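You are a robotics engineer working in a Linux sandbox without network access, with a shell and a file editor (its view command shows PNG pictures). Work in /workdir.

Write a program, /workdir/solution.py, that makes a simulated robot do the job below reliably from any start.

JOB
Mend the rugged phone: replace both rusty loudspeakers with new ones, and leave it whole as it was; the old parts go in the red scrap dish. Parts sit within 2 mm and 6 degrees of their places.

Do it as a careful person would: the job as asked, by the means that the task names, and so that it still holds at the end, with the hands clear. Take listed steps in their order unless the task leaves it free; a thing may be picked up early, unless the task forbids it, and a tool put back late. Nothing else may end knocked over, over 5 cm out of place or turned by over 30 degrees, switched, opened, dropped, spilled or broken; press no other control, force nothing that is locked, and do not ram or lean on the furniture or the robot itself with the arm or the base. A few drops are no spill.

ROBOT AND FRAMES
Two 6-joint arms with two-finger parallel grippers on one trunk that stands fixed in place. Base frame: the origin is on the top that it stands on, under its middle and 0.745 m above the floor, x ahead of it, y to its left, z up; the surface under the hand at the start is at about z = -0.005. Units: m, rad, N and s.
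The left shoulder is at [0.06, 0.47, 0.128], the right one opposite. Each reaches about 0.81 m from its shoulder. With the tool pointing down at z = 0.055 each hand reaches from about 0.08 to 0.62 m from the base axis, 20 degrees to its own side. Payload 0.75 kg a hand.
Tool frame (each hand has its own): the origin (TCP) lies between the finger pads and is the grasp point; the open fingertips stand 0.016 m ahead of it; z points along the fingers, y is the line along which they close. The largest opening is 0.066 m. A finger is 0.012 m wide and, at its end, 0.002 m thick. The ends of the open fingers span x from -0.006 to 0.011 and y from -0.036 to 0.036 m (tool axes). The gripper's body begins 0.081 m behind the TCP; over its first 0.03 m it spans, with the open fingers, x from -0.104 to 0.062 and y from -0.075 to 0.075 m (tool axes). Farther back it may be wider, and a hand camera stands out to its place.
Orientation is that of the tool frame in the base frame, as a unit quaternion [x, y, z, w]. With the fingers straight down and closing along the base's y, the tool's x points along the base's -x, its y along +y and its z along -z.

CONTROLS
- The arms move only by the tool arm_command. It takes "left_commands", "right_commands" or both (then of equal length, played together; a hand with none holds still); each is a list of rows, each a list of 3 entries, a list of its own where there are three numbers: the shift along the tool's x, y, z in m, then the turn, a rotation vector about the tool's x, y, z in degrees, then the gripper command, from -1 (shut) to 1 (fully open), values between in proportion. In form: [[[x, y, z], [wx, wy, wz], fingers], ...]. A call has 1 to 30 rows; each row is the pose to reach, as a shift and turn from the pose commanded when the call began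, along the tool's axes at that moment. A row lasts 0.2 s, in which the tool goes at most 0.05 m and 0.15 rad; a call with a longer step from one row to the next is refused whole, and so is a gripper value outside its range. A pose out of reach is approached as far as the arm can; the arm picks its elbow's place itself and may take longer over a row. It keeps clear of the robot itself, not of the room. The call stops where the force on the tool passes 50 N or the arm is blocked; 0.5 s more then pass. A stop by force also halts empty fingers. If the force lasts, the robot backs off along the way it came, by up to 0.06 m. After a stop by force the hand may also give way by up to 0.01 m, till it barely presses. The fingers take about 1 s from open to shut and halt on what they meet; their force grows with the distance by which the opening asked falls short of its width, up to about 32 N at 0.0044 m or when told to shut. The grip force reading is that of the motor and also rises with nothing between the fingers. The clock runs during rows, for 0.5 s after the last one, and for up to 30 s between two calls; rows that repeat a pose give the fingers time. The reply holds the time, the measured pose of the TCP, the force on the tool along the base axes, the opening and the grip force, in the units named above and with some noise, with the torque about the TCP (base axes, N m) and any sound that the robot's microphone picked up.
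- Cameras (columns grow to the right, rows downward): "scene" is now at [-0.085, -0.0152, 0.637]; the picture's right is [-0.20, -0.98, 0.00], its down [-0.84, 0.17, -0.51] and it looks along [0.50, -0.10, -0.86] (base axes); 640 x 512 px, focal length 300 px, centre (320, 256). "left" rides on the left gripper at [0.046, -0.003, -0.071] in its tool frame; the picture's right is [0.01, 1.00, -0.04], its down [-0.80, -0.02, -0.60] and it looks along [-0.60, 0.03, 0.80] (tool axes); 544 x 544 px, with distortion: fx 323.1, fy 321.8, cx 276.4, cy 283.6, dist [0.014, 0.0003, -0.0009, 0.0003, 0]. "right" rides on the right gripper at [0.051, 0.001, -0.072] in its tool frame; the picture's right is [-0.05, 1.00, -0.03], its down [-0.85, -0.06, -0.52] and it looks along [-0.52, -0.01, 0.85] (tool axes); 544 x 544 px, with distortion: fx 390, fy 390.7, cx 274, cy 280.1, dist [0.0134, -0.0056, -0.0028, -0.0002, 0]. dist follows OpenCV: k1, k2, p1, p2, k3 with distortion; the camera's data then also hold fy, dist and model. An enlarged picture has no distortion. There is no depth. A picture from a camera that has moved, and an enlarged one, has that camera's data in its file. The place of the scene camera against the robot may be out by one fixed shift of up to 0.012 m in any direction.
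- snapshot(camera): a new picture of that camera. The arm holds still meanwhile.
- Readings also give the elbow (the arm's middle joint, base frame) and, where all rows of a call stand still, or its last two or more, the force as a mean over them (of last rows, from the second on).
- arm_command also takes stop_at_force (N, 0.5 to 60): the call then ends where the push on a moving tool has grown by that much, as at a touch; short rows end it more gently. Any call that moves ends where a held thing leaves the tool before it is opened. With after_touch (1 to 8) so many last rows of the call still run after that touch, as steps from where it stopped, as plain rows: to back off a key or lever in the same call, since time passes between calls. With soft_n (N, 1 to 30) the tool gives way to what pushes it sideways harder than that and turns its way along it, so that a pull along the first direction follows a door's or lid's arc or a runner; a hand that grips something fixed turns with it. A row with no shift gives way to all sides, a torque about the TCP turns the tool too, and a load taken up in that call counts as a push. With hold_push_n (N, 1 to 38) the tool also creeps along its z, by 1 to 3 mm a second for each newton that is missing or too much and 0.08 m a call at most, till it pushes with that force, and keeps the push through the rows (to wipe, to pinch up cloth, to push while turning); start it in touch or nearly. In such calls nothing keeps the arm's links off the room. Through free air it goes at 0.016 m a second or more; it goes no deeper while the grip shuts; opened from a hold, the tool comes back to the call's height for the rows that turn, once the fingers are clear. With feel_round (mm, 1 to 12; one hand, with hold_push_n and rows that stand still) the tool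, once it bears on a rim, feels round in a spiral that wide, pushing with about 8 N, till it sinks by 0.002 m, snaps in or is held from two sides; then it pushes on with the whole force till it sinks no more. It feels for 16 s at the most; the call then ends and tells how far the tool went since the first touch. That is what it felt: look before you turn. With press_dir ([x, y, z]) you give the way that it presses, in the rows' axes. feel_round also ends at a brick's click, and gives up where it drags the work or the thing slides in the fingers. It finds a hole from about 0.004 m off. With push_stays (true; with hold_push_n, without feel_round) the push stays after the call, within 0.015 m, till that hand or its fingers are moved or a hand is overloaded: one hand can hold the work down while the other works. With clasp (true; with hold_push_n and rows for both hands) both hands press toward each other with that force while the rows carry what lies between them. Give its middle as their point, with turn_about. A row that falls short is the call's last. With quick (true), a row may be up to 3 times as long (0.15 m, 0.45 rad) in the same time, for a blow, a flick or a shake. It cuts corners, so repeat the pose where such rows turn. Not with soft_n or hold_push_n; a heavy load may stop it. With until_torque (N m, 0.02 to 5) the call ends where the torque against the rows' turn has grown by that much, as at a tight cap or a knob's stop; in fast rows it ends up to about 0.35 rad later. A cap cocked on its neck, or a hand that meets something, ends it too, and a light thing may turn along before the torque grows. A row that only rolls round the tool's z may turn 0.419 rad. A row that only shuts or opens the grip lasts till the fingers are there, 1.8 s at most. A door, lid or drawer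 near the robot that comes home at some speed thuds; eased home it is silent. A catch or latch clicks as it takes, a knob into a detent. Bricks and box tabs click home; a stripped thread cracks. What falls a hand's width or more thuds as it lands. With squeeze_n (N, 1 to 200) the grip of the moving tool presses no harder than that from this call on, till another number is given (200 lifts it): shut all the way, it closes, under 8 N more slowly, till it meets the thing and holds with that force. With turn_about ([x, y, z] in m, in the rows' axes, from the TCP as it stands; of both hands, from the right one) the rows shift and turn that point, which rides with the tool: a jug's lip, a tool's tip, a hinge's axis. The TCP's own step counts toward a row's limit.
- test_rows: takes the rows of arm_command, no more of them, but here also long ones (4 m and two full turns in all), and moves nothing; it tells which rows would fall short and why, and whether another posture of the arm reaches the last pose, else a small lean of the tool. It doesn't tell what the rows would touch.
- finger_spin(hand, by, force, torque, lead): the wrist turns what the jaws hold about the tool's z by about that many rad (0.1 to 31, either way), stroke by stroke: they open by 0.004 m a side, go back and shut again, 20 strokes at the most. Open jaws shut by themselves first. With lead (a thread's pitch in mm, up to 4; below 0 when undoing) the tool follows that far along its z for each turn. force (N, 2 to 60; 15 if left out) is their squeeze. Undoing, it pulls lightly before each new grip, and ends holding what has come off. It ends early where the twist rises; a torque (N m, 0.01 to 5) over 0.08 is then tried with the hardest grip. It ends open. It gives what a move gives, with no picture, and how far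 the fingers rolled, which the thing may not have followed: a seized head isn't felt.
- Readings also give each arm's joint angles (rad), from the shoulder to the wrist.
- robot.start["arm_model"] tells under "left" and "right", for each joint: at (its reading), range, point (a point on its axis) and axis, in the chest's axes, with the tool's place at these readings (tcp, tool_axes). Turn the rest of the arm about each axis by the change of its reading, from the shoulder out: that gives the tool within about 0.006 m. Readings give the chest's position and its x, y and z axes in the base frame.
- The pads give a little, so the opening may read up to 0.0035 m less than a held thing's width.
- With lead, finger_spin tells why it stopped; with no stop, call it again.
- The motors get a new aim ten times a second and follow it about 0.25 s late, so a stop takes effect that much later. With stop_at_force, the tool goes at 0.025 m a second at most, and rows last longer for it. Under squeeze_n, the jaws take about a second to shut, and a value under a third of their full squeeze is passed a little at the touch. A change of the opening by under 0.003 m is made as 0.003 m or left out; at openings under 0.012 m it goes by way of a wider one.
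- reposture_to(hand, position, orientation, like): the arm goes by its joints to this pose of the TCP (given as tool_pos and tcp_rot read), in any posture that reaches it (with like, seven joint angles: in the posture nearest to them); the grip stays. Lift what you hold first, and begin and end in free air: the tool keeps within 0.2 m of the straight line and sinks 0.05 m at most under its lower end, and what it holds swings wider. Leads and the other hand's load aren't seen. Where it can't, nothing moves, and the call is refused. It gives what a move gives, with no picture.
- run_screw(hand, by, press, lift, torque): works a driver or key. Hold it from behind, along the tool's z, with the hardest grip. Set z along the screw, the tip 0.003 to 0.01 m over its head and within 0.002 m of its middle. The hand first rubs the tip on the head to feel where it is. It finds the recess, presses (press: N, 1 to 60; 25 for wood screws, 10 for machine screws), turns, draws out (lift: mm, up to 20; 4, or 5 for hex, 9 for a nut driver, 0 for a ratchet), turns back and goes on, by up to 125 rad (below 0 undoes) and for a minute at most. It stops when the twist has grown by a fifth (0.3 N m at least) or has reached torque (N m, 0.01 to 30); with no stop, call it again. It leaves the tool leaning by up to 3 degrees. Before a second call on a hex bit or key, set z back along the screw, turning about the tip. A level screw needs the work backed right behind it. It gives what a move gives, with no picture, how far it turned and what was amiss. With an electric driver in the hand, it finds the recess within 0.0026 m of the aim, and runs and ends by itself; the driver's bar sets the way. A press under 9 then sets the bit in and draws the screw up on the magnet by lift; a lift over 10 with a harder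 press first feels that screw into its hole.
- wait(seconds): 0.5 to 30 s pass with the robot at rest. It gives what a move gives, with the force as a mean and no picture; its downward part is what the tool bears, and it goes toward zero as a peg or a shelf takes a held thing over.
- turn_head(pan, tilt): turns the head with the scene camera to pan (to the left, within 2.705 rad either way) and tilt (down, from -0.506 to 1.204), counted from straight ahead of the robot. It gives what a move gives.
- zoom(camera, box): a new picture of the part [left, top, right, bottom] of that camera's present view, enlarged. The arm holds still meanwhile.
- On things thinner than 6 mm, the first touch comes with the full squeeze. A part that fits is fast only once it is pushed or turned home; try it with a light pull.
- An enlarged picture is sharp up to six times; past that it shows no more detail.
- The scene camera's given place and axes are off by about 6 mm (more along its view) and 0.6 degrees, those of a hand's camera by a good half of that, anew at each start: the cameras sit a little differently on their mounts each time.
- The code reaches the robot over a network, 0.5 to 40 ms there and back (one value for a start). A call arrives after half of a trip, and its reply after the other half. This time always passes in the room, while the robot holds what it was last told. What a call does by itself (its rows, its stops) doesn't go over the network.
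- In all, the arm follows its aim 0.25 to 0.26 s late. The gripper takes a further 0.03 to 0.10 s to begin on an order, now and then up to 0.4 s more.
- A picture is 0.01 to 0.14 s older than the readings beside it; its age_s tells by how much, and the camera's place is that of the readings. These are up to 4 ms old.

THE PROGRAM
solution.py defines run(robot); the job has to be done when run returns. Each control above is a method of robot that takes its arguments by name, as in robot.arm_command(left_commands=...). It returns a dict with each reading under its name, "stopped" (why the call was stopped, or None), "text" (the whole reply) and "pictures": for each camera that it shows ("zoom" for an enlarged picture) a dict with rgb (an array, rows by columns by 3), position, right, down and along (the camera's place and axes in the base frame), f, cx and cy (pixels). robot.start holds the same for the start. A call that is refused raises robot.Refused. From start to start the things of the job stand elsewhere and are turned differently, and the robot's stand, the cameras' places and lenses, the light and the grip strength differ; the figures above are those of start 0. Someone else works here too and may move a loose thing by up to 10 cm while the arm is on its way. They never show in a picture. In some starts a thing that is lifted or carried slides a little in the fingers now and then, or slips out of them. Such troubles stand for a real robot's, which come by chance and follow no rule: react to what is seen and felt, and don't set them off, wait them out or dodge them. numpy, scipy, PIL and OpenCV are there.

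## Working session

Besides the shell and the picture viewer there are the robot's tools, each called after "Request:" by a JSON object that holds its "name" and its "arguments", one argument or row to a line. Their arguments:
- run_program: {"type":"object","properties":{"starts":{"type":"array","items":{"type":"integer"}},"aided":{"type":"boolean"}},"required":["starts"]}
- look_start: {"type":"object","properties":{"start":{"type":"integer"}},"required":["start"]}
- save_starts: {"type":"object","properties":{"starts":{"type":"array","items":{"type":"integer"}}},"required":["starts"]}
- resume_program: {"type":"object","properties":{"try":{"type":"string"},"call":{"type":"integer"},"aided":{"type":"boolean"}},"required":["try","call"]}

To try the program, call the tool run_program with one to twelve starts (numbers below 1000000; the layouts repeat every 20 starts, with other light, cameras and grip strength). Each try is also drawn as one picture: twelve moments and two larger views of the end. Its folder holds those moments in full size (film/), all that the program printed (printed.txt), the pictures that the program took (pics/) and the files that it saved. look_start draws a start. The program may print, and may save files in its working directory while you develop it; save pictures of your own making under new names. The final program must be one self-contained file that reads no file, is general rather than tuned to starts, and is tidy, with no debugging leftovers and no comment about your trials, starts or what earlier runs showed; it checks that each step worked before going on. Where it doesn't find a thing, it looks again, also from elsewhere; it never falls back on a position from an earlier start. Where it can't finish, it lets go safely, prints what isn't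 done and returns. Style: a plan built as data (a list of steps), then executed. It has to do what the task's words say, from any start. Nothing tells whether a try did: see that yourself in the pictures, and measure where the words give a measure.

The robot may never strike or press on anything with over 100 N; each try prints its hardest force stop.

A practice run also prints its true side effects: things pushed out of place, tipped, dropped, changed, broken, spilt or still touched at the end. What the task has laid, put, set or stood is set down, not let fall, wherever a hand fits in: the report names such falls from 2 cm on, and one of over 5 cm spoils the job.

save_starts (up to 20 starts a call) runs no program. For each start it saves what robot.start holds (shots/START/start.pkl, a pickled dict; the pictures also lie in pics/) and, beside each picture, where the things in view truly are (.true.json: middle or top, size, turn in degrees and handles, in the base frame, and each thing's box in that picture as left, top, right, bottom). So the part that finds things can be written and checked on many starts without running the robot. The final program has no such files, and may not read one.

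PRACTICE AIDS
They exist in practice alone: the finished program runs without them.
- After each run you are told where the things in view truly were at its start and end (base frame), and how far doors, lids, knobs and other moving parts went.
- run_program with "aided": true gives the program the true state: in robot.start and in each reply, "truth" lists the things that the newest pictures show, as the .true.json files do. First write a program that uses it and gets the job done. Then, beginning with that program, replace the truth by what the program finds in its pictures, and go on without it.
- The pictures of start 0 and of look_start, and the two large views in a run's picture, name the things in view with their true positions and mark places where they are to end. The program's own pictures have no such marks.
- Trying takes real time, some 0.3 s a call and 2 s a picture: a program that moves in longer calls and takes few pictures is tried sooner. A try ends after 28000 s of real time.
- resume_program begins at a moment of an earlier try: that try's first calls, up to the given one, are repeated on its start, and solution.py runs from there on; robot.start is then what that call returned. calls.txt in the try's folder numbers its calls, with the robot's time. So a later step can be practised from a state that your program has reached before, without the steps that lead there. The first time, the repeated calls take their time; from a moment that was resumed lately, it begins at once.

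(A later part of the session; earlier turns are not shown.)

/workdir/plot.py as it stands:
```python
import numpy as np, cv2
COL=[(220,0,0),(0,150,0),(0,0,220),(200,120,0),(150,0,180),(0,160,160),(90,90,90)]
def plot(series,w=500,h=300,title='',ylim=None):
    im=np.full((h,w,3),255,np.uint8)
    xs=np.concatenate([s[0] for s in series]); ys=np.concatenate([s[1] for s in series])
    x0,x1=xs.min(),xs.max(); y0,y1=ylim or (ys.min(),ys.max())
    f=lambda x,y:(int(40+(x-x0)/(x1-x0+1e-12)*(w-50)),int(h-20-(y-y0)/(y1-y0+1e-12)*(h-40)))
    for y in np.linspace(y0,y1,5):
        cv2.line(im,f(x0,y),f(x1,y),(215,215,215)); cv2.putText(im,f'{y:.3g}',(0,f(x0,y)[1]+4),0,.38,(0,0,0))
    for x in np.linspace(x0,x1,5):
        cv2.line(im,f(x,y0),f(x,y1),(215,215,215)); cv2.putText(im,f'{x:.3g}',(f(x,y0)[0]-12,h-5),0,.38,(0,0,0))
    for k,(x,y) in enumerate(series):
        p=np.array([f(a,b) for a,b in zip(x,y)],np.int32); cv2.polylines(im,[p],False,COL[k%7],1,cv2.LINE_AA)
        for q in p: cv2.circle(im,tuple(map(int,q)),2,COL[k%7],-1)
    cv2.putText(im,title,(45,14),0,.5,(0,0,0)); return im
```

Request:
{"name": "run_program", "arguments": {
  "starts": [0,2,3],
  "aided": true
}}

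```text
start 0: the program ran to its end; ended at 29 s after 31 calls; force stops 0; side effects: mend cover is still touched; picture: runs/016_start0/film.png
truly, at the start (base frame, m): clamped rugged phone middle [0.229, 0.09, 0.017], turned -114.0 degrees; new loudspeaker middle [0.225, -0.119, 0.011], turned -96.0 degrees; new loudspeaker middle [0.142, -0.109, 0.011], turned -79.0 degrees; phone back cover middle [0.229, 0.09, 0.032], turned -114.0 degrees; red scrap dish top [0.138, -0.189, 0.004], turned -99.0 degrees; rugged phone leaflet middle [0.449, 0.006, 0.125], turned -88.0 degrees; phone job board middle [0.198, 0.017, 0.001], turned -91.0 degrees; red scrap dish middle [0.138, -0.189, 0.008], turned -99.0 degrees
truly, at the end (base frame, m): clamped rugged phone middle [0.23, 0.088, 0.021], turned -114.0 degrees; new loudspeaker middle [0.225, -0.119, 0.012], turned -96.0 degrees; new loudspeaker middle [0.142, -0.109, 0.011], turned -79.0 degrees; phone back cover middle [0.23, 0.089, 0.036], turned -114.0 degrees; red scrap dish top [0.138, -0.189, 0.004], turned -99.0 degrees; phone job board middle [0.198, 0.017, 0.001], turned -91.0 degrees; rugged phone leaflet middle [0.449, 0.006, 0.125], turned -88.0 degrees; red scrap dish middle [0.138, -0.189, 0.008], turned -99.0 degrees; lead box middle [0.068, -0.657, 0.034], turned -37.0 degrees
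tip [ 8.4 -1.8 70.5  1.9 -1.  -0.1]
10 go (6, array([0. , 0.1, 0. ])) pos [233.4  93.7  58.9] err [ 2.1  3.6 -8.5] rot [1.5 0.1 0.3] F [0.8, 1.1, -2.1] w 0.0661 0.1 []
tip [-1.2 -0.5 41.5  0.   0.4 -0.3]
tip [-0.2 -0.5 30.8  0.   0.  -0.1]
19  pos [233.4  92.4  48.6] err [ 1.3  2.3 -2.8] rot [ 0.8 -0.1  0. ] F [-1.4, 2.8, 0.4] w 0.0574 17.6 []
20 2 pos [233.4  92.4  48.6] err [  0.6   3.9 -11.4] rot [1.5 0.3 0. ] F [-1.4, 3.1, -8.4] w 0.0574 17.1 []
21 4 pos [233.4  92.4  48.6] err [  0.2   4.8 -13.3] rot [1.8 0.4 0. ] F [0.5, 0.1, -9.6] w 0.0574 17.3 []
22 6 pos [233.4  92.4  48.6] err [ -0.2   5.5 -15.2] rot [2.  0.5 0. ] F [0.7, 0.4, -10.4] w 0.0574 18.0 []
23 8 pos [233.3  92.4  48.6] err [ -0.6   6.4 -17.2] rot [2.3 0.6 0. ] F [0.8, -1.0, -10.5] w 0.0574 18.0 []
24 10 pos [233.   92.8  48.7] err [ -2.1   7.2 -19. ] rot [2.6 0.9 0. ] F [0.5, 0.1, -12.0] w 0.0574 18.0 []
25 12 pos [233.   92.8  48.6] err [ -3.3   7.6 -21.1] rot [ 2.9  1.  -0.1] F [0.2, 0.7, -12.7] w 0.0574 17.7 []
26 14 pos [232.7  93.   49.6] err [ -3.   9. -22.] rot [3.3 1.3 0.2] F [-0.5, 1.8, -14.6] w 0.0574 17.5 []
27 16 pos [233.2  92.3  49.1] err [ -2.5   4.7 -20.3] rot [ 2.7  1.  -0.1] F [3.2, -7.1, -13.5] w 0.0574 17.8 []
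28 18 pos [233.7  93.1  49.4] err [ -1.9   8.4 -24.2] rot [3.4 1.  0.1] F [3.1, -4.7, -15.4] w 0.0574 17.7 []
29 20 pos [233.   91.8  52.4] err [ -4.4  10.2 -25.2] rot [3.7 1.2 0.1] F [0.8, -4.2, -15.9] w 0.0574 17.5 []
30 22 pos [234.   91.4  52.9] err [ -2.1   7.2 -15.5] rot [2.2 0.8 0.4] F [-0.7, 0.3, -13.6] w 0.0574 18.0 []
[('clamped rugged phone', [0.23, 0.088, 0.021], 1), ('phone back cover', [0.23, 0.089, 0.036], 1), ('phone job board', [0.198, 0.017, 0.001], 0), ('rugged phone leaflet', [0.449, 0.006, 0.125], 0)]

start 2: the program ran to its end; ended at 29 s after 31 calls; force stops 0; side effects: mend cover is still touched; picture: runs/016_start2/film.png
truly, at the start (base frame, m): clamped rugged phone middle [0.25, 0.103, 0.022], turned -88.0 degrees; new loudspeaker middle [0.319, -0.108, 0.017], turned -86.0 degrees; new loudspeaker middle [0.25, -0.119, 0.017], turned -77.0 degrees; phone back cover middle [0.25, 0.103, 0.038], turned -88.0 degrees; red scrap dish top [0.303, -0.205, 0.009], turned 104.0 degrees; phone job board middle [0.269, 0.018, 0.006], turned -81.0 degrees; red scrap dish middle [0.303, -0.205, 0.013], turned 104.0 degrees; rugged phone leaflet middle [0.521, 0.105, 0.122], turned -81.0 degrees
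truly, at the end (base frame, m): clamped rugged phone middle [0.25, 0.103, 0.022], turned -88.0 degrees; new loudspeaker middle [0.319, -0.108, 0.017], turned -86.0 degrees; new loudspeaker middle [0.25, -0.119, 0.017], turned -77.0 degrees; phone back cover middle [0.251, 0.102, 0.044], turned -88.0 degrees; red scrap dish top [0.303, -0.205, 0.009], turned 104.0 degrees; phone job board middle [0.269, 0.018, 0.006], turned -81.0 degrees; red scrap dish middle [0.303, -0.205, 0.013], turned 104.0 degrees; rugged phone leaflet middle [0.521, 0.105, 0.122], turned -81.0 degrees; lead box middle [0.165, -0.688, 0.01], turned 38.0 degrees
tip [ 9.5 -6.1 75.4  1.7 -2.4  0.1]
14 go (10, array([ 0.1, -0. ,  0.5])) pos [255.9 109.9  66.9] err [ 1.4  3.8 -2.3] rot [ 0.6 -0.1  0.3] F [-1.1, 1.9, -1.3] w 0.066 0.1 []
tip [-1.8 -0.3 44.   0.1  0.2 -0.1]
tip [-0.9 -0.3 33.6 -0.  -0.2  0. ]
23  pos [256.2 109.4  55.6] err [-1.2  1.5  0.8] rot [ 0.  -0.4 -0.2] F [-2.3, 5.0, 0.6] w 0.0605 22.1 []
24 2 pos [256.3 109.1  57.2] err [-0.7  3.3 -9.7] rot [1.1 0.4 0.1] F [-0.6, -0.6, -3.2] w 0.0605 22.1 ['heard: pop']
25 4 pos [256.1 108.8  58.6] err [-0.3 -0.5 -6.1] rot [ 0.7  0.  -0.2] F [2.6, -5.2, -1.3] w 0.0605 22.5 []
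26 6 pos [257.6 109.4  59.2] err [ 1.8 -0.2  1.4] rot [-0.2 -0.5  0.2] F [0.0, 1.6, -0.6] w 0.0605 21.9 []
27 8 pos [255.9 109.2  59.3] err [ 1.8  1.5 -0.4] rot [ 0.4 -0.6  0.2] F [-0.6, 2.9, -0.4] w 0.0605 21.7 []
28 10 pos [255.3 108.6  59.3] err [-1.7  0.3 -2.2] rot [ 0.5 -0.3 -0.3] F [-1.4, 2.4, -0.9] w 0.0605 22.2 []
29 12 pos [256.  109.2  59.6] err [-1.9  1.4 -3.8] rot [ 0.7  0.1 -0.3] F [-2.2, 2.3, -1.8] w 0.0605 22.1 []
30 14 pos [256.4 108.4  61.4] err [-2.3  1.1 -3.9] rot [ 0.9  0.3 -0.2] F [-1.7, 2.1, -2.0] w 0.0605 22.1 []
[('clamped rugged phone', [0.25, 0.103, 0.022], 0), ('phone back cover', [0.251, 0.102, 0.044], 0), ('phone job board', [0.269, 0.018, 0.006], 0), ('rugged phone leaflet', [0.521, 0.105, 0.122], 0)]

start 3: the program ran to its end; ended at 17 s after 18 calls; force stops 0; side effects: mend cover is still touched; picture: runs/016_start3/film.png
truly, at the start (base frame, m): clamped rugged phone middle [0.259, 0.112, 0.018], turned -71.0 degrees; new loudspeaker middle [0.288, -0.026, 0.013], turned -81.0 degrees; new loudspeaker middle [0.221, -0.043, 0.013], turned -72.0 degrees; phone back cover middle [0.259, 0.112, 0.032], turned -71.0 degrees; red scrap dish top [0.269, -0.135, 0.007], turned -124.0 degrees; red scrap dish middle [0.269, -0.135, 0.011], turned -124.0 degrees; phone job board middle [0.228, 0.093, 0.003], turned -76.0 degrees; rugged phone leaflet middle [0.492, 0.094, 0.121], turned -82.0 degrees
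truly, at the end (base frame, m): clamped rugged phone middle [0.259, 0.112, 0.018], turned -71.0 degrees; new loudspeaker middle [0.288, -0.026, 0.013], turned -81.0 degrees; new loudspeaker middle [0.221, -0.043, 0.013], turned -72.0 degrees; phone back cover middle [0.261, 0.11, 0.038], turned -71.0 degrees; red scrap dish top [0.269, -0.135, 0.007], turned -124.0 degrees; phone job board middle [0.228, 0.093, 0.003], turned -76.0 degrees; rugged phone leaflet middle [0.492, 0.094, 0.121], turned -82.0 degrees; red scrap dish middle [0.269, -0.135, 0.011], turned -124.0 degrees; lead box middle [0.211, -0.607, 0.041], turned -76.0 degrees; wrapped phone middle [0.32, -0.647, 0.006], turned 55.0 degrees
tip [-2.1  8.5 63.3  4.1  2.5 -5.6]
8 go (4, array([ 0.1, -0.1,  0.1])) pos [254.6 106.   60. ] err [ 2.   4.3 -4.3] rot [ 1.1 -0.5  0.3] F [-0.2, 0.5, -0.8] w 0.0659 0.1 []
tip [ 0.6 -2.  39.   0.3 -0.1 -0.3]
tip [-0.2 -0.7 28.5 -0.1 -0.  -0.1]
15  pos [256.7 107.3  50.5] err [ 0.7  5.3 -5.9] rot [ 1.3 -0.2  0. ] F [-1.8, 4.9, 1.9] w 0.0536 19.2 ['heard: pop']
16 2 pos [256.6 107.4  52.7] err [ -1.2   6.4 -12.6] rot [ 2.1  0.4 -0.2] F [-0.7, 0.1, -3.0] w 0.0536 19.3 []
17 4 pos [257.9 105.9  55.8] err [ 2.1  2.2 -7.4] rot [ 1.3 -0.3 -0.1] F [3.6, -4.7, -1.8] w 0.0536 19.7 []
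[('clamped rugged phone', [0.259, 0.112, 0.018], 0), ('phone back cover', [0.261, 0.11, 0.038], 1), ('phone job board', [0.228, 0.093, 0.003], 0), ('rugged phone leaflet', [0.492, 0.094, 0.121], 0), ('wrapped phone', [0.32, -0.647, 0.006], 0)]
```

```bash
cd /workdir && ls dev tmp runs && cat dev/base.py
```

```text
dev:
base.py
e1.py
e2.py
e3.py
e4.py
e5.py
e6.py
env.py
vis.py

runs:
002_start1
004_start0
005_start0
006_start0
007_start0
008_start0
008_start1
008_start22
009_start0
009_start22
010_start0
011_start0
012_start0
013_start0
014_start0
015_start0
015_start2
015_start3
016_start0
016_start2
016_start3

tmp:
a.png
all0.png
all1.png
an1.py
an2.py
an3.py
an4.py
b.png
cov.pkl
cov.py
fing.py
import numpy as np, pickle
from scipy.spatial.transform import Rotation as Rot

def pose(R,p):
    T=np.eye(4); T[:3,:3]=R; T[:3,3]=p; return T
def inv(T):
    return pose(T[:3,:3].T,-T[:3,:3].T@T[:3,3])
def rv(v): return Rot.from_rotvec(v).as_matrix()
def Rz(a): return rv([0,0,a])
DOWN=np.diag([-1.,1,-1])
def down(p,yaw): return pose(Rz(np.radians(yaw))@DOWN,p)
def logR(R): return Rot.from_matrix(R).as_rotvec()

class Bot:
    def __init__(s,robot):
        s.robot=robot; s.r=robot.start; s.log=[]; s.grip={'left':1,'right':1}
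        s.cmd={h:s.T(h) for h in s.grip}
        s.rec('start',{},robot.start)
    def rec(s,name,kw,r):
        d={k:v for k,v in r.items() if k!='pictures'}
        d['pictures']={c:{k:v for k,v in p.items() if k!='rgb'} for c,p in r['pictures'].items()}
        for c,p in r['pictures'].items(): d['pictures'][c]['rgb']=p['rgb']
        s.log.append((name,kw,d,{h:s.cmd[h].copy() for h in s.cmd}))
    def call(s,name,**kw):
        r=getattr(s.robot,name)(**kw)
        if 'left_tool_pos' in r: s.r=r
        s.rec(name,kw,r)
        if r['stopped']: print('STOPPED',r['stopped'])
        return r
    def save(s): pickle.dump(s.log,open('log.pkl','wb'))
    def T(s,h): return pose(Rot.from_quat(s.r[h+'_tcp_rot']).as_matrix(),s.r[h+'_tool_pos'])
    def rel(s,h,D,grip=None,step=0.03,hold=0,**kw):
        if grip is not None: s.grip[h]=grip
        w=logR(D[:3,:3]); t=D[:3,3]
        n=int(max(1,np.ceil(np.linalg.norm(t)/step),np.ceil(np.linalg.norm(w)/0.14)))
        rows=[[(t*(i+1)/n).tolist(),np.degrees(w*(i+1)/n).tolist(),s.grip[h]] for i in range(n)]
        rows+=[rows[-1]]*hold
        s.cmd[h]=s.cmd[h]@pose(rv(w),t)
        return s.call('arm_command',**{h+'_commands':rows},**kw)
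    def to(s,h,T,**kw): return s.rel(h,inv(s.cmd[h])@T,**kw)
    def by(s,h,d,**kw):
        T=s.cmd[h].copy(); T[:3,3]+=d
        return s.to(h,T,**kw)
    def servo(s,h,T,n=6,tol=0.0006):
        s.to(h,T)
        for k in range(n):
            M=s.T(h); e=T[:3,3]-M[:3,3]
            if np.linalg.norm(e)<tol: break
            s.rel(h,inv(M)@T)
        s.show(h,f'servo {k} {np.round((T[:3,3]-s.T(h)[:3,3])*1e3,1)}')
    def szoom(s,p,half):
        c=s.robot.start['pictures']['scene']; d=np.array(p)-c['position']; z=d@c['along']
        u,v=c['cx']+c['f']*(d@c['right'])/z, c['cy']+c['f']*(d@c['down'])/z; w=half*c['f']/z
        return s.call('zoom',camera='scene',box=[u-w,v-.8*w,u+w,v+.8*w])
    def show(s,h,tag=''):
        T=s.T(h)
        print(len(s.log)-1,tag,'pos',np.round(T[:3,3]*1e3,1),'err',np.round((T[:3,3]-s.cmd[h][:3,3])*1e3,1),'rot',np.round(np.degrees(logR(T[:3,:3]@s.cmd[h][:3,:3].T)),1),'F',s.r[h+'_ft_force'],'w',s.r[h+'_width'],s.r[h+'_finger_force'],[l for l in s.r['text'].split('\n') if not l.startswith(('t:','left','right','chest','head'))])
    def thing(s,name): return [t for t in s.robot.start['truth'] if t['name']==name and 'centre' in t]

class Kin:
    def __init__(s,start,h):
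        m=start['arm_model'][h]; s.idx=[i for i,a in enumerate(m['axis']) if np.linalg.norm(a)>0.5]
        c=np.array(start['chest position'])
        s.q0=np.array(m['at'])[s.idx]; s.pt=np.array(m['point'])[s.idx]+c
        s.ax=np.array(m['axis'])[s.idx]; s.ax/=np.linalg.norm(s.ax,axis=1)[:,None]
        s.T0=pose(Rot.from_matrix(np.array(m['tool_axes']).T).as_matrix(),np.array(m['tcp'])+c)
        s.rng=np.array(m['range'])[s.idx]
    def fk(s,q,jac=False):
        G=np.eye(4); A=[];P=[]
        for a,p,d in zip(s.ax,s.pt,q-s.q0):
            A.append(G[:3,:3]@a); P.append(G[:3,:3]@p+G[:3,3])
            R=rv(a*d); G=G@pose(R,p-R@p)
        T=G@s.T0
        if jac: return T,np.vstack([np.cross(A,T[:3,3]-np.array(P)).T,np.array(A).T])
        return T
    def ik(s,T,q):
        q=np.array(q,float)
        for _ in range(30):
            F,J=s.fk(q,True)
            e=np.r_[T[:3,3]-F[:3,3],logR(T[:3,:3]@F[:3,:3].T)]
            if np.abs(e).max()<1e-7: break
            q+=np.clip(np.linalg.solve(J.T@J+1e-8*np.eye(6),J.T@e),-.3,.3)
        return q


SAG=np.array([0,5,0,0,0,0])*1e-3
BAND=np.array([4.6,10.7,7.6,3.7,2,4])*1e-3
STIFF=np.array([43,265,227,78,37,10.4])
class Arm:
    def __init__(s,b,h):
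        s.b=b; s.h=h; s.K=Kin(b.robot.start,h)
        s.mid=-SAG; s.qc=s.K.ik(b.cmd[h],s.q())
    def q(s):
        q=np.array(s.b.r[s.h+'_joint angles'])[s.K.idx]
        F,J=s.K.fk(q,True)
        return q+np.linalg.pinv(J[:3])@(np.array(s.b.r[s.h+'_tool_pos'])-F[:3,3])
    def T(s): return s.K.fk(s.q())
    def send(s,qs,grip=None,**kw):
        b,h=s.b,s.h
        if grip is not None: b.grip[h]=grip
        rows=[]
        for q in qs:
            D=inv(b.cmd[h])@s.K.fk(q); t=np.round(D[:3,3],4); w=np.round(logR(D[:3,:3]),3)
            rows.append([t.tolist(),np.degrees(w).tolist(),b.grip[h]])
        b.cmd[h]=b.cmd[h]@pose(rv(w),t); s.qc=s.K.ik(b.cmd[h],qs[-1])
        return b.call('arm_command',**{h+'_commands':rows},**kw)
    def learn(s,q0,gain=0.3):
        q=s.q(); d=s.qc-q-s.mid; m=q-q0
        s.mid=s.mid+gain*(d-np.where(np.abs(m)>1.6e-3,np.sign(m)*BAND,np.clip(d,-BAND,BAND)))
    def lead(s,dq,eps): return s.mid+BAND*np.clip(dq/eps,-1,1)
    def move(s,T,step=0.025,force=None,learn=True):
        A=s.T(); q0=s.q(); w=logR(T[:3,:3]@A[:3,:3].T); t=T[:3,3]-A[:3,3]
        n=int(max(1,np.ceil(np.linalg.norm(t)/step),np.ceil(np.linalg.norm(w)/0.10)))
        qs=[];q=q0
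        for i in range(n):
            qn=s.K.ik(pose(rv(w*(i+1)/n)@A[:3,:3],A[:3,3]+t*(i+1)/n),q)
            qs.append(qn+s.lead(qn-q,5e-4)+(0 if force is None else s.K.fk(qn,True)[1][:3].T@force/STIFF)); q=qn
        qs.append(qs[-1])
        for k in range(0,len(qs),30): s.send(qs[k:k+30])
        if force is None and learn: s.learn(q0)
    def settle(s,T,tol=(4e-4,4e-4,7e-4),rtol=0.012,n=20):
        for k in range(n):
            q=s.q(); F,J=s.K.fk(q,True); e=T[:3,3]-F[:3,3]; w=logR(T[:3,:3]@F[:3,:3].T)
            if np.all(np.abs(e)<tol) and np.abs(w).max()<rtol: break
            dq=np.linalg.solve(J,np.r_[e,w])
            dq[3:]*=np.abs(dq[3:])>rtol*0.5
            dq[:3]=np.linalg.solve(J[:3,:3],e-J[:3,3:]@dq[3:])
            dq[:3]*=np.abs(dq[:3])*np.linalg.norm(J[:3,:3],axis=0)>2.5e-4
            s.send([q+0.8*dq+s.lead(dq,1e-5)]); s.learn(q)
        return k,np.round((T[:3,3]-s.T()[:3,3])*1e3,1)
    def go(s,T):
        s.move(T); r=s.settle(T); s.b.show(s.h,f'go {r}')
    def grip(s,g,**kw):
        s.b.grip[s.h]=g
        return s.b.call('arm_command',**{s.h+'_commands':[[[0,0,0],[0,0,0],g]]},**kw)
```

```bash
cd /workdir && cat dev/vis.py && cat dev/e6.py && cat dev/env.py && cat lm.py mont.py
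```

```text
import cv2
from scipy.optimize import least_squares

def apply(T,P): return np.asarray(P,float)@T[:3,:3].T+T[:3,3]
def twist(x): return pose(rv(x[3:6]),x[:3])
class View:
    def __init__(s,pic):
        s.rgb=np.asarray(pic['rgb']); s.h,s.w=s.rgb.shape[:2]
        R=Rot.from_matrix(np.column_stack([pic['right'],pic['down'],pic['along']])).as_matrix()
        s.T=pose(R,pic['position']); s.f=np.array([pic['f'],pic.get('fy',pic['f'])]); s.c=np.array([pic['cx'],pic['cy']])-0.5
        s.dist=np.array(pic.get('dist',np.zeros(5)),float); s.blurs={}; s.free=np.ones((s.h,s.w),np.uint8); s.free[:4]=s.free[-4:]=0; s.free[:,:4]=s.free[:,-4:]=0
    def project(s,P):
        x,y=(P[...,:2]/np.maximum(P[...,2:],1e-3)).transpose(-1,*range(P.ndim-1))
        k1,k2,p1,p2,k3=s.dist; r=np.minimum(x*x+y*y,2.5); g=1+r*(k1+r*(k2+r*k3))
        return np.stack([x*g+2*p1*x*y+p2*(r+2*x*x),y*g+p1*(r+2*y*y)+2*p2*x*y],-1)*s.f+s.c
    def rays(s,uv):
        Km=np.array([[s.f[0],0,s.c[0]],[0,s.f[1],s.c[1]],[0,0,1]])
        xy=cv2.undistortPoints(np.array(uv,float).reshape(-1,1,2),Km,s.dist)[:,0]
        return np.c_[xy,np.ones(len(xy))]
    def blurred(s,sigma):
        if sigma not in s.blurs: s.blurs[sigma]=cv2.GaussianBlur(s.rgb.astype(np.float32),(0,0),sigma)
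        return s.blurs[sigma]
    def sample(s,uv,sigma=0.7):
        uv=uv.astype(np.float32)
        return cv2.remap(s.blurred(sigma),uv[...,0],uv[...,1],cv2.INTER_LINEAR,borderMode=cv2.BORDER_REPLICATE)
    def inside(s,uv):
        return s.free[np.clip(uv[...,1]+.5,0,s.h-1).astype(int),np.clip(uv[...,0]+.5,0,s.w-1).astype(int)]>0
    def hide(s,P,margin=3):
        hull=cv2.convexHull(np.round(s.project(P)).astype(np.int32)); cv2.fillConvexPoly(s.free,hull,0); cv2.polylines(s.free,[hull],True,0,2*margin+1)
    def hide_fingers(s,C,w):
        for k in (-1,1):
            P=np.array([(5,0,0),(-5,0,0),(5,1.5,0),(17,28.6,-60),(-25.5,5.5,-60),(-25.5,40,-60)])*1e-3+[0,w/2,0]
            s.hide(apply(C,P*[1,k,1]))
        return s
    def ortho(s,T,x,y,z,res):
        X,Y=np.meshgrid(np.arange(x[0],x[1],res),np.arange(y[1],y[0],-res))
        return s.sample(s.project(apply(T,np.stack([X,Y,X*0+z],-1))),0.3)

# edges: rows of point(3) tangent(3) outward(3) colour(3)
def line(a,b,out,col,gap=1.5,trim=0.0):
    a,b=np.array(a,float),np.array(b,float); L=np.linalg.norm(b-a); d=(b-a)/L
    n=gap if isinstance(gap,int) else max(1,int(L/gap)); t=trim+(np.arange(n)+.5)/n*(L-2*trim)
    return np.c_[a+t[:,None]*d,np.tile(np.r_[d,out,np.array(col)/np.linalg.norm(col)],(n,1))]
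def normals(v,T,E):
    P=apply(T,E[:,:3]); uv=v.project(P)
    t=v.project(P+E[:,3:6]@T[:3,:3].T*1e-4)-uv; o=v.project(P+E[:,6:9]@T[:3,:3].T*1e-4)-uv
    n=t[:,::-1]*[1,-1]/(np.linalg.norm(t,axis=1)[:,None]+1e-12)
    return uv,n*np.where((n*o).sum(1)<0,-1,1)[:,None]
def search(v,uv,n,col,reach,sigma=0.7):
    st=0.5 if reach<8 else 1.0
    d=np.arange(-np.ceil(reach)-2,np.ceil(reach)+2.01,st); t=n[:,::-1]*[1,-1]
    line_=sum(v.sample(uv[:,None]+d[None,:,None]*n[:,None]+k*t[:,None],sigma) for k in (-1.2,0,1.2))/3
    f=(line_*col[:,None]).sum(-1); k=int(1/st); g=f[:,:-2*k]-f[:,2*k:]; d=d[k:-k]
    peak=(g[:,1:-1]>=g[:,:-2])&(g[:,1:-1]>g[:,2:])
    sc=np.where(peak,g[:,1:-1],0)*np.exp(-.5*(d[1:-1]/reach)**2)
    i=sc.argmax(1)+1; r=np.arange(len(uv)); a,b,c=g[r,i-1],g[r,i],g[r,i+1]
    off=d[i]+st*np.clip(.5*(a-c)/np.minimum(a-2*b+c,-1e-6),-1,1)
    return off,np.where(v.inside(uv)&(sc.max(1)>0),b,0)
def overlay(v,T,E,k=2,im=None,col=(0,255,0)):
    if im is None: im=cv2.resize(v.rgb,None,fx=k,fy=k,interpolation=cv2.INTER_CUBIC)
    uv=v.project(apply(T,E[:,:3]))
    for p in (uv[v.inside(uv)]+.5)*k-.5:
        if np.abs(p).max()<5000: cv2.circle(im,(int(p[0]*8),int(p[1]*8)),8,col,-1,cv2.LINE_AA,3)
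    return im
def adjust(x0,build,reaches,prior=None,minc=6,verbose=True):
    """dev tool: build(x) -> list of (view,T,E)"""
    x=np.array(x0,float)
    for reach in reaches:
        obs=[]
        for v,T,E in build(x):
            uv,n=normals(v,T,E); off,c=search(v,uv,n,E[:,9:12],reach); obs.append((uv+off[:,None]*n,n,c>minc))
        def res(x):
            r=[((v.project(apply(T,E[:,:3]))-q)*n).sum(1)[ok] for (v,T,E),(q,n,ok) in zip(build(x),obs)]
            return np.concatenate(r+([prior(x)] if prior else []))
        r=res(x); J=np.array([(res(x+d)-r)/1e-4 for d in np.eye(len(x))*1e-4]).T; dx=np.zeros(len(x)); npri=len(prior(x)) if prior else 0
        for sc in np.geomspace(reach,max(reach/6,.4),8):
            w=1/(1+((r+J@dx)/sc)**2); w[len(r)-npri:]=1; H=J.T@(J*w[:,None])
            dx=-np.linalg.solve(H+1e-2*np.eye(len(x)),J.T@(w*r))
        x=x+dx
    r=res(x)
    if verbose: print('n',len(r),'median',np.round(np.median(np.abs(r)),3),'in1',np.round((np.abs(r)<1).mean(),2))
    return x
def strength(v,Ts,E,sigma,cap=25):
    """mean edge response of the model at each of the poses"""
    uv0,n=normals(v,Ts[len(Ts)//2],E)
    uv=v.project(np.einsum('kij,nj->kni',Ts[:,:3,:3],E[:,:3])+Ts[:,None,:3,3])
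    g=((v.sample(uv-n*sigma,sigma)-v.sample(uv+n*sigma,sigma))*E[:,9:12]).sum(-1)
    return (np.tanh(g/cap)*v.inside(uv)).mean(1)
DARK=(-1,-1,-1); LIGHT=(1,1,1); WARM=(1,0,-1)
def mm(E,s=1.0): E=np.vstack(E); E[:,:3]*=1e-3*s; return E
TIP=pose(np.eye(3),[0.004,0,0.016])
def fingers(w):
    E=[]; y=w*500
    for s in (-1,1):
        E+=[line((5.02,s*y,0),(-5.02,s*y,0),(0,-s,0),DARK,10,.7),
            line((-5.02,s*y,0),(-11.18,s*(y+1.64),-18),(0,-s,0),DARK,10,1),
            line((5.02,s*(y+1.47),0),(8.6,s*(y+9.59),-18),(1,0,0),DARK,10,1)]
    return mm(E)
def calib(r,h):
    v=View(r['pictures'][h]); M=inv(v.T)@tool(r,h)@TIP; E=fingers(.066)
    G=np.stack(np.meshgrid(*[np.arange(-10.5,10.6,1.5)]*3),-1).reshape(-1,3)
    sc=strength(v,np.array([M@pose(np.eye(3),g*1e-3) for g in G]),E,3.)
    x=adjust(G[sc.argmax()],lambda x:[(v,M@pose(np.eye(3),x*1e-3),E)],[8,5,3,2,2],verbose=False)
    return M@pose(np.eye(3),x*1e-3)   # tip -> camera
def ring(c,size,r,col,n=(8,4),nc=2,sides=(0,1,2,3),trim=0.3):
    """rounded rectangle; sides: 0:+x 1:+y 2:-x 3:-y"""
    E=[]; c=np.array(c,float); hf=np.r_[size,0]/2
    for k in sides:
        o=np.round([np.cos(k*np.pi/2),np.sin(k*np.pi/2),0]); t=np.array([-o[1],o[0],0])
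        half=t*(hf-r); E.append(line(c+o*hf-half,c+o*hf+half,o,col,n[(k+1)%2],trim))
        if (k+1)%4 in sides:
            for a in (np.arange(nc)+.5)/max(nc,1)*np.pi/2:
                d=o*np.cos(a)+t*np.sin(a); E.append(np.r_[c+(o+t)*(hf-r)+r*d,-d[1],d[0],0,d,E[0][0,9:]][None])
    return np.vstack(E)
def outline(E,profile,eye):
    """move ring samples to the profile point (inset, z) that forms the silhouette seen from eye (mm)"""
    P=np.stack([np.c_[E[:,:2]-i*E[:,6:8],np.full(len(E),z)] for i,z in profile])
    d=P-eye; k=np.arctan2((d[...,:2]*E[:,6:8]).sum(-1),-d[...,2]).argmax(0)
    return np.c_[P[k,np.arange(len(E))],E[:,3:]]
def coarse(v,T,E,span=12,step=2,yaws=(-4,0,4),zs=(-6,0,6),sigma=3.):
    g=np.arange(-span,span+.1,step)*1e-3
    Ts=np.array([T@pose(Rz(np.radians(a)),[x,y,z*1e-3]) for a in yaws for z in zs for x in g for y in g])
    return Ts[strength(v,Ts,E,sigma).argmax()]
def tw(x): return twist(np.r_[x[:3]*1e-3,np.radians(x[3:6])])
def p6(T): return np.r_[T[:3,3]*1e3,np.degrees(logR(T[:3,:3]))]
def cover(T,s,full=True):
    eye=inv(T)[:3,3]*1e3/s
    E=[outline(ring((0,0,0),(128,57.9),7.3,WARM,(24,10),3),[(0,24.8),(0,35.1),(1.6,36.7)],eye)]
    E+=[ring((49.95,13,36.9),(17.1,17.1),4.3,(-1,0,0),(4,4),2)]
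    if full:
        for k in range(6): E+=[ring((-53.2+k*4,0,36.7),(1.8,32.2),0,(-1,0,0),(1,4),0)]
    return mm(E,s)
def fit(v,T,model,reaches=(12,8,5,3,2)):
    for r in reaches:
        E=model(T,r<4); T=T@tw(adjust(np.zeros(6),lambda x:[(v,T@tw(x),E)],[r],lambda x:x*.05,verbose=False))
    return T
def tool(r,h): return pose(Rot.from_quat(r[h+'_tcp_rot']).as_matrix(),r[h+'_tool_pos'])
def run(robot):
    np.set_printoptions(precision=1,suppress=True,linewidth=250)
    b=Bot(robot); h='left'; a=Arm(b,h); ar=Arm(b,'right'); C=calib(robot.start,h)
    try:
        c=b.thing('clamped rugged phone')[0]; s=c['size'][0]/.176
        W=pose(Rz(np.radians(c['yaw'])),c['centre'][:2]+c['foot_top_z'][:1]); p=apply(W,[0,0,.03])
        ar.move(down([0.25,-0.3,0.2],0))
        at=lambda x,y,z:W@down(np.array([x,y,z])*1e-3*s,0)@inv(TIP)
        def look():
            v=View(b.call('snapshot',camera=h)['pictures'][h]).hide_fingers(C,b.r[h+'_width']); H=a.T()@TIP@inv(C)
            T=inv(H)@W; T=fit(v,coarse(v,T,cover(T,s,0),span=16),lambda T,f:cover(T,s,f)); print('tip',p6(inv(T)@C@pose(DOWN,[0,0,0])))
            return H@T
        a.move(at(0,0,70)); W=look(); a.go(at(0,0,42)); W=look(); a.move(at(0,0,31),step=.004); a.settle(at(0,0,31)); W=look()
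        a.grip(-1,squeeze_n=20); b.show(h); T=a.T()
        for f in range(2,24,2):
            a.move(pose(T[:3,:3],T[:3,3]+[0,0,.002]),force=np.array([0,0,f])); b.show(h,f)
            if a.T()[2,3]>T[2,3]+.005: break
        r=b.szoom(p,0.12); print([(t['name'],t['centre'],t['tilt']) for t in r['truth'] if 'phone' in t['name']])
    finally: b.save()
import sys,glob,json; sys.path[:0]=['/workdir/dev','/workdir']
exec(open('/workdir/dev/base.py').read()); exec(open('/workdir/dev/vis.py').read())
from mont import mont
from plot import plot
np.set_printoptions(precision=2,suppress=True,linewidth=200)
def load(run,start='*'): return pickle.load(open(glob.glob(f'/workdir/runs/{run:03d}_start{start}')[0]+'/log.pkl','rb'))
def view(L,i): return View(list(L[i][2]['pictures'].values())[0])
def tool(r,h): return pose(Rot.from_quat(r[h+'_tcp_rot']).as_matrix(),r[h+'_tool_pos'])
import os
if os.path.exists('/workdir/tmp/a.png'): os.remove('/workdir/tmp/a.png')
def lastr(L,i):
    while 'left_tool_pos' not in L[i][2]: i-=1
    return L[i][2]
def grid(im,x,y,res,step=10):
    im=np.ascontiguousarray(im.astype(np.uint8))
    for a in np.arange(np.ceil(x[0]/step)*step,x[1],step):
        u=int((a-x[0])/res); cv2.putText(im,f'{a:.0f}',(u-8,12),0,.35,(255,255,0))
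        for b in np.arange(np.ceil(y[0]/step)*step,y[1],step):
            w=int((y[1]-b)/res); cv2.drawMarker(im,(u,w),(0,255,0),0,4); cv2.putText(im,f'{b:.0f}',(0,w+4),0,.35,(255,255,0))
    return im
# montage of pictures in a run's log.pkl: lm.py RUN out cols scale [indices]
import sys,pickle,glob,numpy as np,cv2
from mont import mont
d=glob.glob(f'runs/{int(sys.argv[1]):03d}_*')[0]
L=pickle.load(open(d+'/log.pkl','rb'))
idx=[int(a) for a in sys.argv[5:]] or [i for i,l in enumerate(L) if l[2]['pictures'] and i]
ims=[]
for i in idx:
    im=list(L[i][2]['pictures'].values())[0]['rgb'].copy(); cv2.putText(im,str(i),(5,25),0,0.8,(255,255,0),2); ims.append(im)
mont(ims,sys.argv[2],int(sys.argv[3]),float(sys.argv[4])); print(idx)
import sys, numpy as np
from PIL import Image, ImageDraw
def mont(files,out,cols=3,scale=1.0):
    ims=[Image.open(f).convert('RGB') if isinstance(f,str) else Image.fromarray(f) for f in files]
    w=max(i.width for i in ims); h=max(i.height for i in ims)
    rows=(len(ims)+cols-1)//cols
    M=Image.new('RGB',(w*cols,h*rows))
    for k,i in enumerate(ims):
        if isinstance(files[k],str): ImageDraw.Draw(i).text((3,3),'/'.join(files[k].split('/')[-3::2]),fill=(255,255,0))
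        M.paste(i,((k%cols)*w,(k//cols)*h))
    if scale!=1: M=M.resize((int(M.width*scale),int(M.height*scale)),Image.LANCZOS)
    M.save(out)
if __name__=='__main__':
    mont(sys.argv[4:],sys.argv[1],int(sys.argv[2]),float(sys.argv[3]))
```

```bash
cd /workdir && cat runs/016_start0/printed.txt && cat runs/016_start2/printed.txt && cat runs/016_start3/printed.txt && ls runs/016_start0 && cat runs/016_start0/calls.txt | tail -20
```

```text
tip [ 8.4 -1.8 70.5  1.9 -1.  -0.1]
10 go (6, array([0. , 0.1, 0. ])) pos [233.4  93.7  58.9] err [ 2.1  3.6 -8.5] rot [1.5 0.1 0.3] F [0.8, 1.1, -2.1] w 0.0661 0.1 []
tip [-1.2 -0.5 41.5  0.   0.4 -0.3]
tip [-0.2 -0.5 30.8  0.   0.  -0.1]
19  pos [233.4  92.4  48.6] err [ 1.3  2.3 -2.8] rot [ 0.8 -0.1  0. ] F [-1.4, 2.8, 0.4] w 0.0574 17.6 []
20 2 pos [233.4  92.4  48.6] err [  0.6   3.9 -11.4] rot [1.5 0.3 0. ] F [-1.4, 3.1, -8.4] w 0.0574 17.1 []
21 4 pos [233.4  92.4  48.6] err [  0.2   4.8 -13.3] rot [1.8 0.4 0. ] F [0.5, 0.1, -9.6] w 0.0574 17.3 []
22 6 pos [233.4  92.4  48.6] err [ -0.2   5.5 -15.2] rot [2.  0.5 0. ] F [0.7, 0.4, -10.4] w 0.0574 18.0 []
23 8 pos [233.3  92.4  48.6] err [ -0.6   6.4 -17.2] rot [2.3 0.6 0. ] F [0.8, -1.0, -10.5] w 0.0574 18.0 []
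24 10 pos [233.   92.8  48.7] err [ -2.1   7.2 -19. ] rot [2.6 0.9 0. ] F [0.5, 0.1, -12.0] w 0.0574 18.0 []
25 12 pos [233.   92.8  48.6] err [ -3.3   7.6 -21.1] rot [ 2.9  1.  -0.1] F [0.2, 0.7, -12.7] w 0.0574 17.7 []
26 14 pos [232.7  93.   49.6] err [ -3.   9. -22.] rot [3.3 1.3 0.2] F [-0.5, 1.8, -14.6] w 0.0574 17.5 []
27 16 pos [233.2  92.3  49.1] err [ -2.5   4.7 -20.3] rot [ 2.7  1.  -0.1] F [3.2, -7.1, -13.5] w 0.0574 17.8 []
28 18 pos [233.7  93.1  49.4] err [ -1.9   8.4 -24.2] rot [3.4 1.  0.1] F [3.1, -4.7, -15.4] w 0.0574 17.7 []
29 20 pos [233.   91.8  52.4] err [ -4.4  10.2 -25.2] rot [3.7 1.2 0.1] F [0.8, -4.2, -15.9] w 0.0574 17.5 []
30 22 pos [234.   91.4  52.9] err [ -2.1   7.2 -15.5] rot [2.2 0.8 0.4] F [-0.7, 0.3, -13.6] w 0.0574 18.0 []
[('clamped rugged phone', [0.23, 0.088, 0.021], 1), ('phone back cover', [0.23, 0.089, 0.036], 1), ('phone job board', [0.198, 0.017, 0.001], 0), ('rugged phone leaflet', [0.449, 0.006, 0.125], 0)]
tip [ 9.5 -6.1 75.4  1.7 -2.4  0.1]
14 go (10, array([ 0.1, -0. ,  0.5])) pos [255.9 109.9  66.9] err [ 1.4  3.8 -2.3] rot [ 0.6 -0.1  0.3] F [-1.1, 1.9, -1.3] w 0.066 0.1 []
tip [-1.8 -0.3 44.   0.1  0.2 -0.1]
tip [-0.9 -0.3 33.6 -0.  -0.2  0. ]
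23  pos [256.2 109.4  55.6] err [-1.2  1.5  0.8] rot [ 0.  -0.4 -0.2] F [-2.3, 5.0, 0.6] w 0.0605 22.1 []
24 2 pos [256.3 109.1  57.2] err [-0.7  3.3 -9.7] rot [1.1 0.4 0.1] F [-0.6, -0.6, -3.2] w 0.0605 22.1 ['heard: pop']
25 4 pos [256.1 108.8  58.6] err [-0.3 -0.5 -6.1] rot [ 0.7  0.  -0.2] F [2.6, -5.2, -1.3] w 0.0605 22.5 []
26 6 pos [257.6 109.4  59.2] err [ 1.8 -0.2  1.4] rot [-0.2 -0.5  0.2] F [0.0, 1.6, -0.6] w 0.0605 21.9 []
27 8 pos [255.9 109.2  59.3] err [ 1.8  1.5 -0.4] rot [ 0.4 -0.6  0.2] F [-0.6, 2.9, -0.4] w 0.0605 21.7 []
28 10 pos [255.3 108.6  59.3] err [-1.7  0.3 -2.2] rot [ 0.5 -0.3 -0.3] F [-1.4, 2.4, -0.9] w 0.0605 22.2 []
29 12 pos [256.  109.2  59.6] err [-1.9  1.4 -3.8] rot [ 0.7  0.1 -0.3] F [-2.2, 2.3, -1.8] w 0.0605 22.1 []
30 14 pos [256.4 108.4  61.4] err [-2.3  1.1 -3.9] rot [ 0.9  0.3 -0.2] F [-1.7, 2.1, -2.0] w 0.0605 22.1 []
[('clamped rugged phone', [0.25, 0.103, 0.022], 0), ('phone back cover', [0.251, 0.102, 0.044], 0), ('phone job board', [0.269, 0.018, 0.006], 0), ('rugged phone leaflet', [0.521, 0.105, 0.122], 0)]
tip [-2.1  8.5 63.3  4.1  2.5 -5.6]
8 go (4, array([ 0.1, -0.1,  0.1])) pos [254.6 106.   60. ] err [ 2.   4.3 -4.3] rot [ 1.1 -0.5  0.3] F [-0.2, 0.5, -0.8] w 0.0659 0.1 []
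tip [ 0.6 -2.  39.   0.3 -0.1 -0.3]
tip [-0.2 -0.7 28.5 -0.1 -0.  -0.1]
15  pos [256.7 107.3  50.5] err [ 0.7  5.3 -5.9] rot [ 1.3 -0.2  0. ] F [-1.8, 4.9, 1.9] w 0.0536 19.2 ['heard: pop']
16 2 pos [256.6 107.4  52.7] err [ -1.2   6.4 -12.6] rot [ 2.1  0.4 -0.2] F [-0.7, 0.1, -3.0] w 0.0536 19.3 []
17 4 pos [257.9 105.9  55.8] err [ 2.1  2.2 -7.4] rot [ 1.3 -0.3 -0.1] F [3.6, -4.7, -1.8] w 0.0536 19.7 []
[('clamped rugged phone', [0.259, 0.112, 0.018], 0), ('phone back cover', [0.261, 0.11, 0.038], 1), ('phone job board', [0.228, 0.093, 0.003], 0), ('rugged phone leaflet', [0.492, 0.094, 0.121], 0), ('wrapped phone', [0.32, -0.647, 0.006], 0)]
calls.txt
film
film.png
log.pkl
pics
printed.txt
solution.py
12 14.3 s arm_command
13 15.0 s arm_command
14 15.7 s arm_command
15 16.5 s arm_command
16 17.2 s arm_command
17 18.0 s arm_command
18 18.0 s snapshot
19 19.2 s arm_command
20 20.1 s arm_command
21 21.0 s arm_command
22 21.9 s arm_command
23 22.8 s arm_command
24 23.8 s arm_command
25 24.7 s arm_command
26 25.6 s arm_command
27 26.5 s arm_command
28 27.4 s arm_command
29 28.3 s arm_command
30 29.2 s arm_command
31 29.2 s zoom
```

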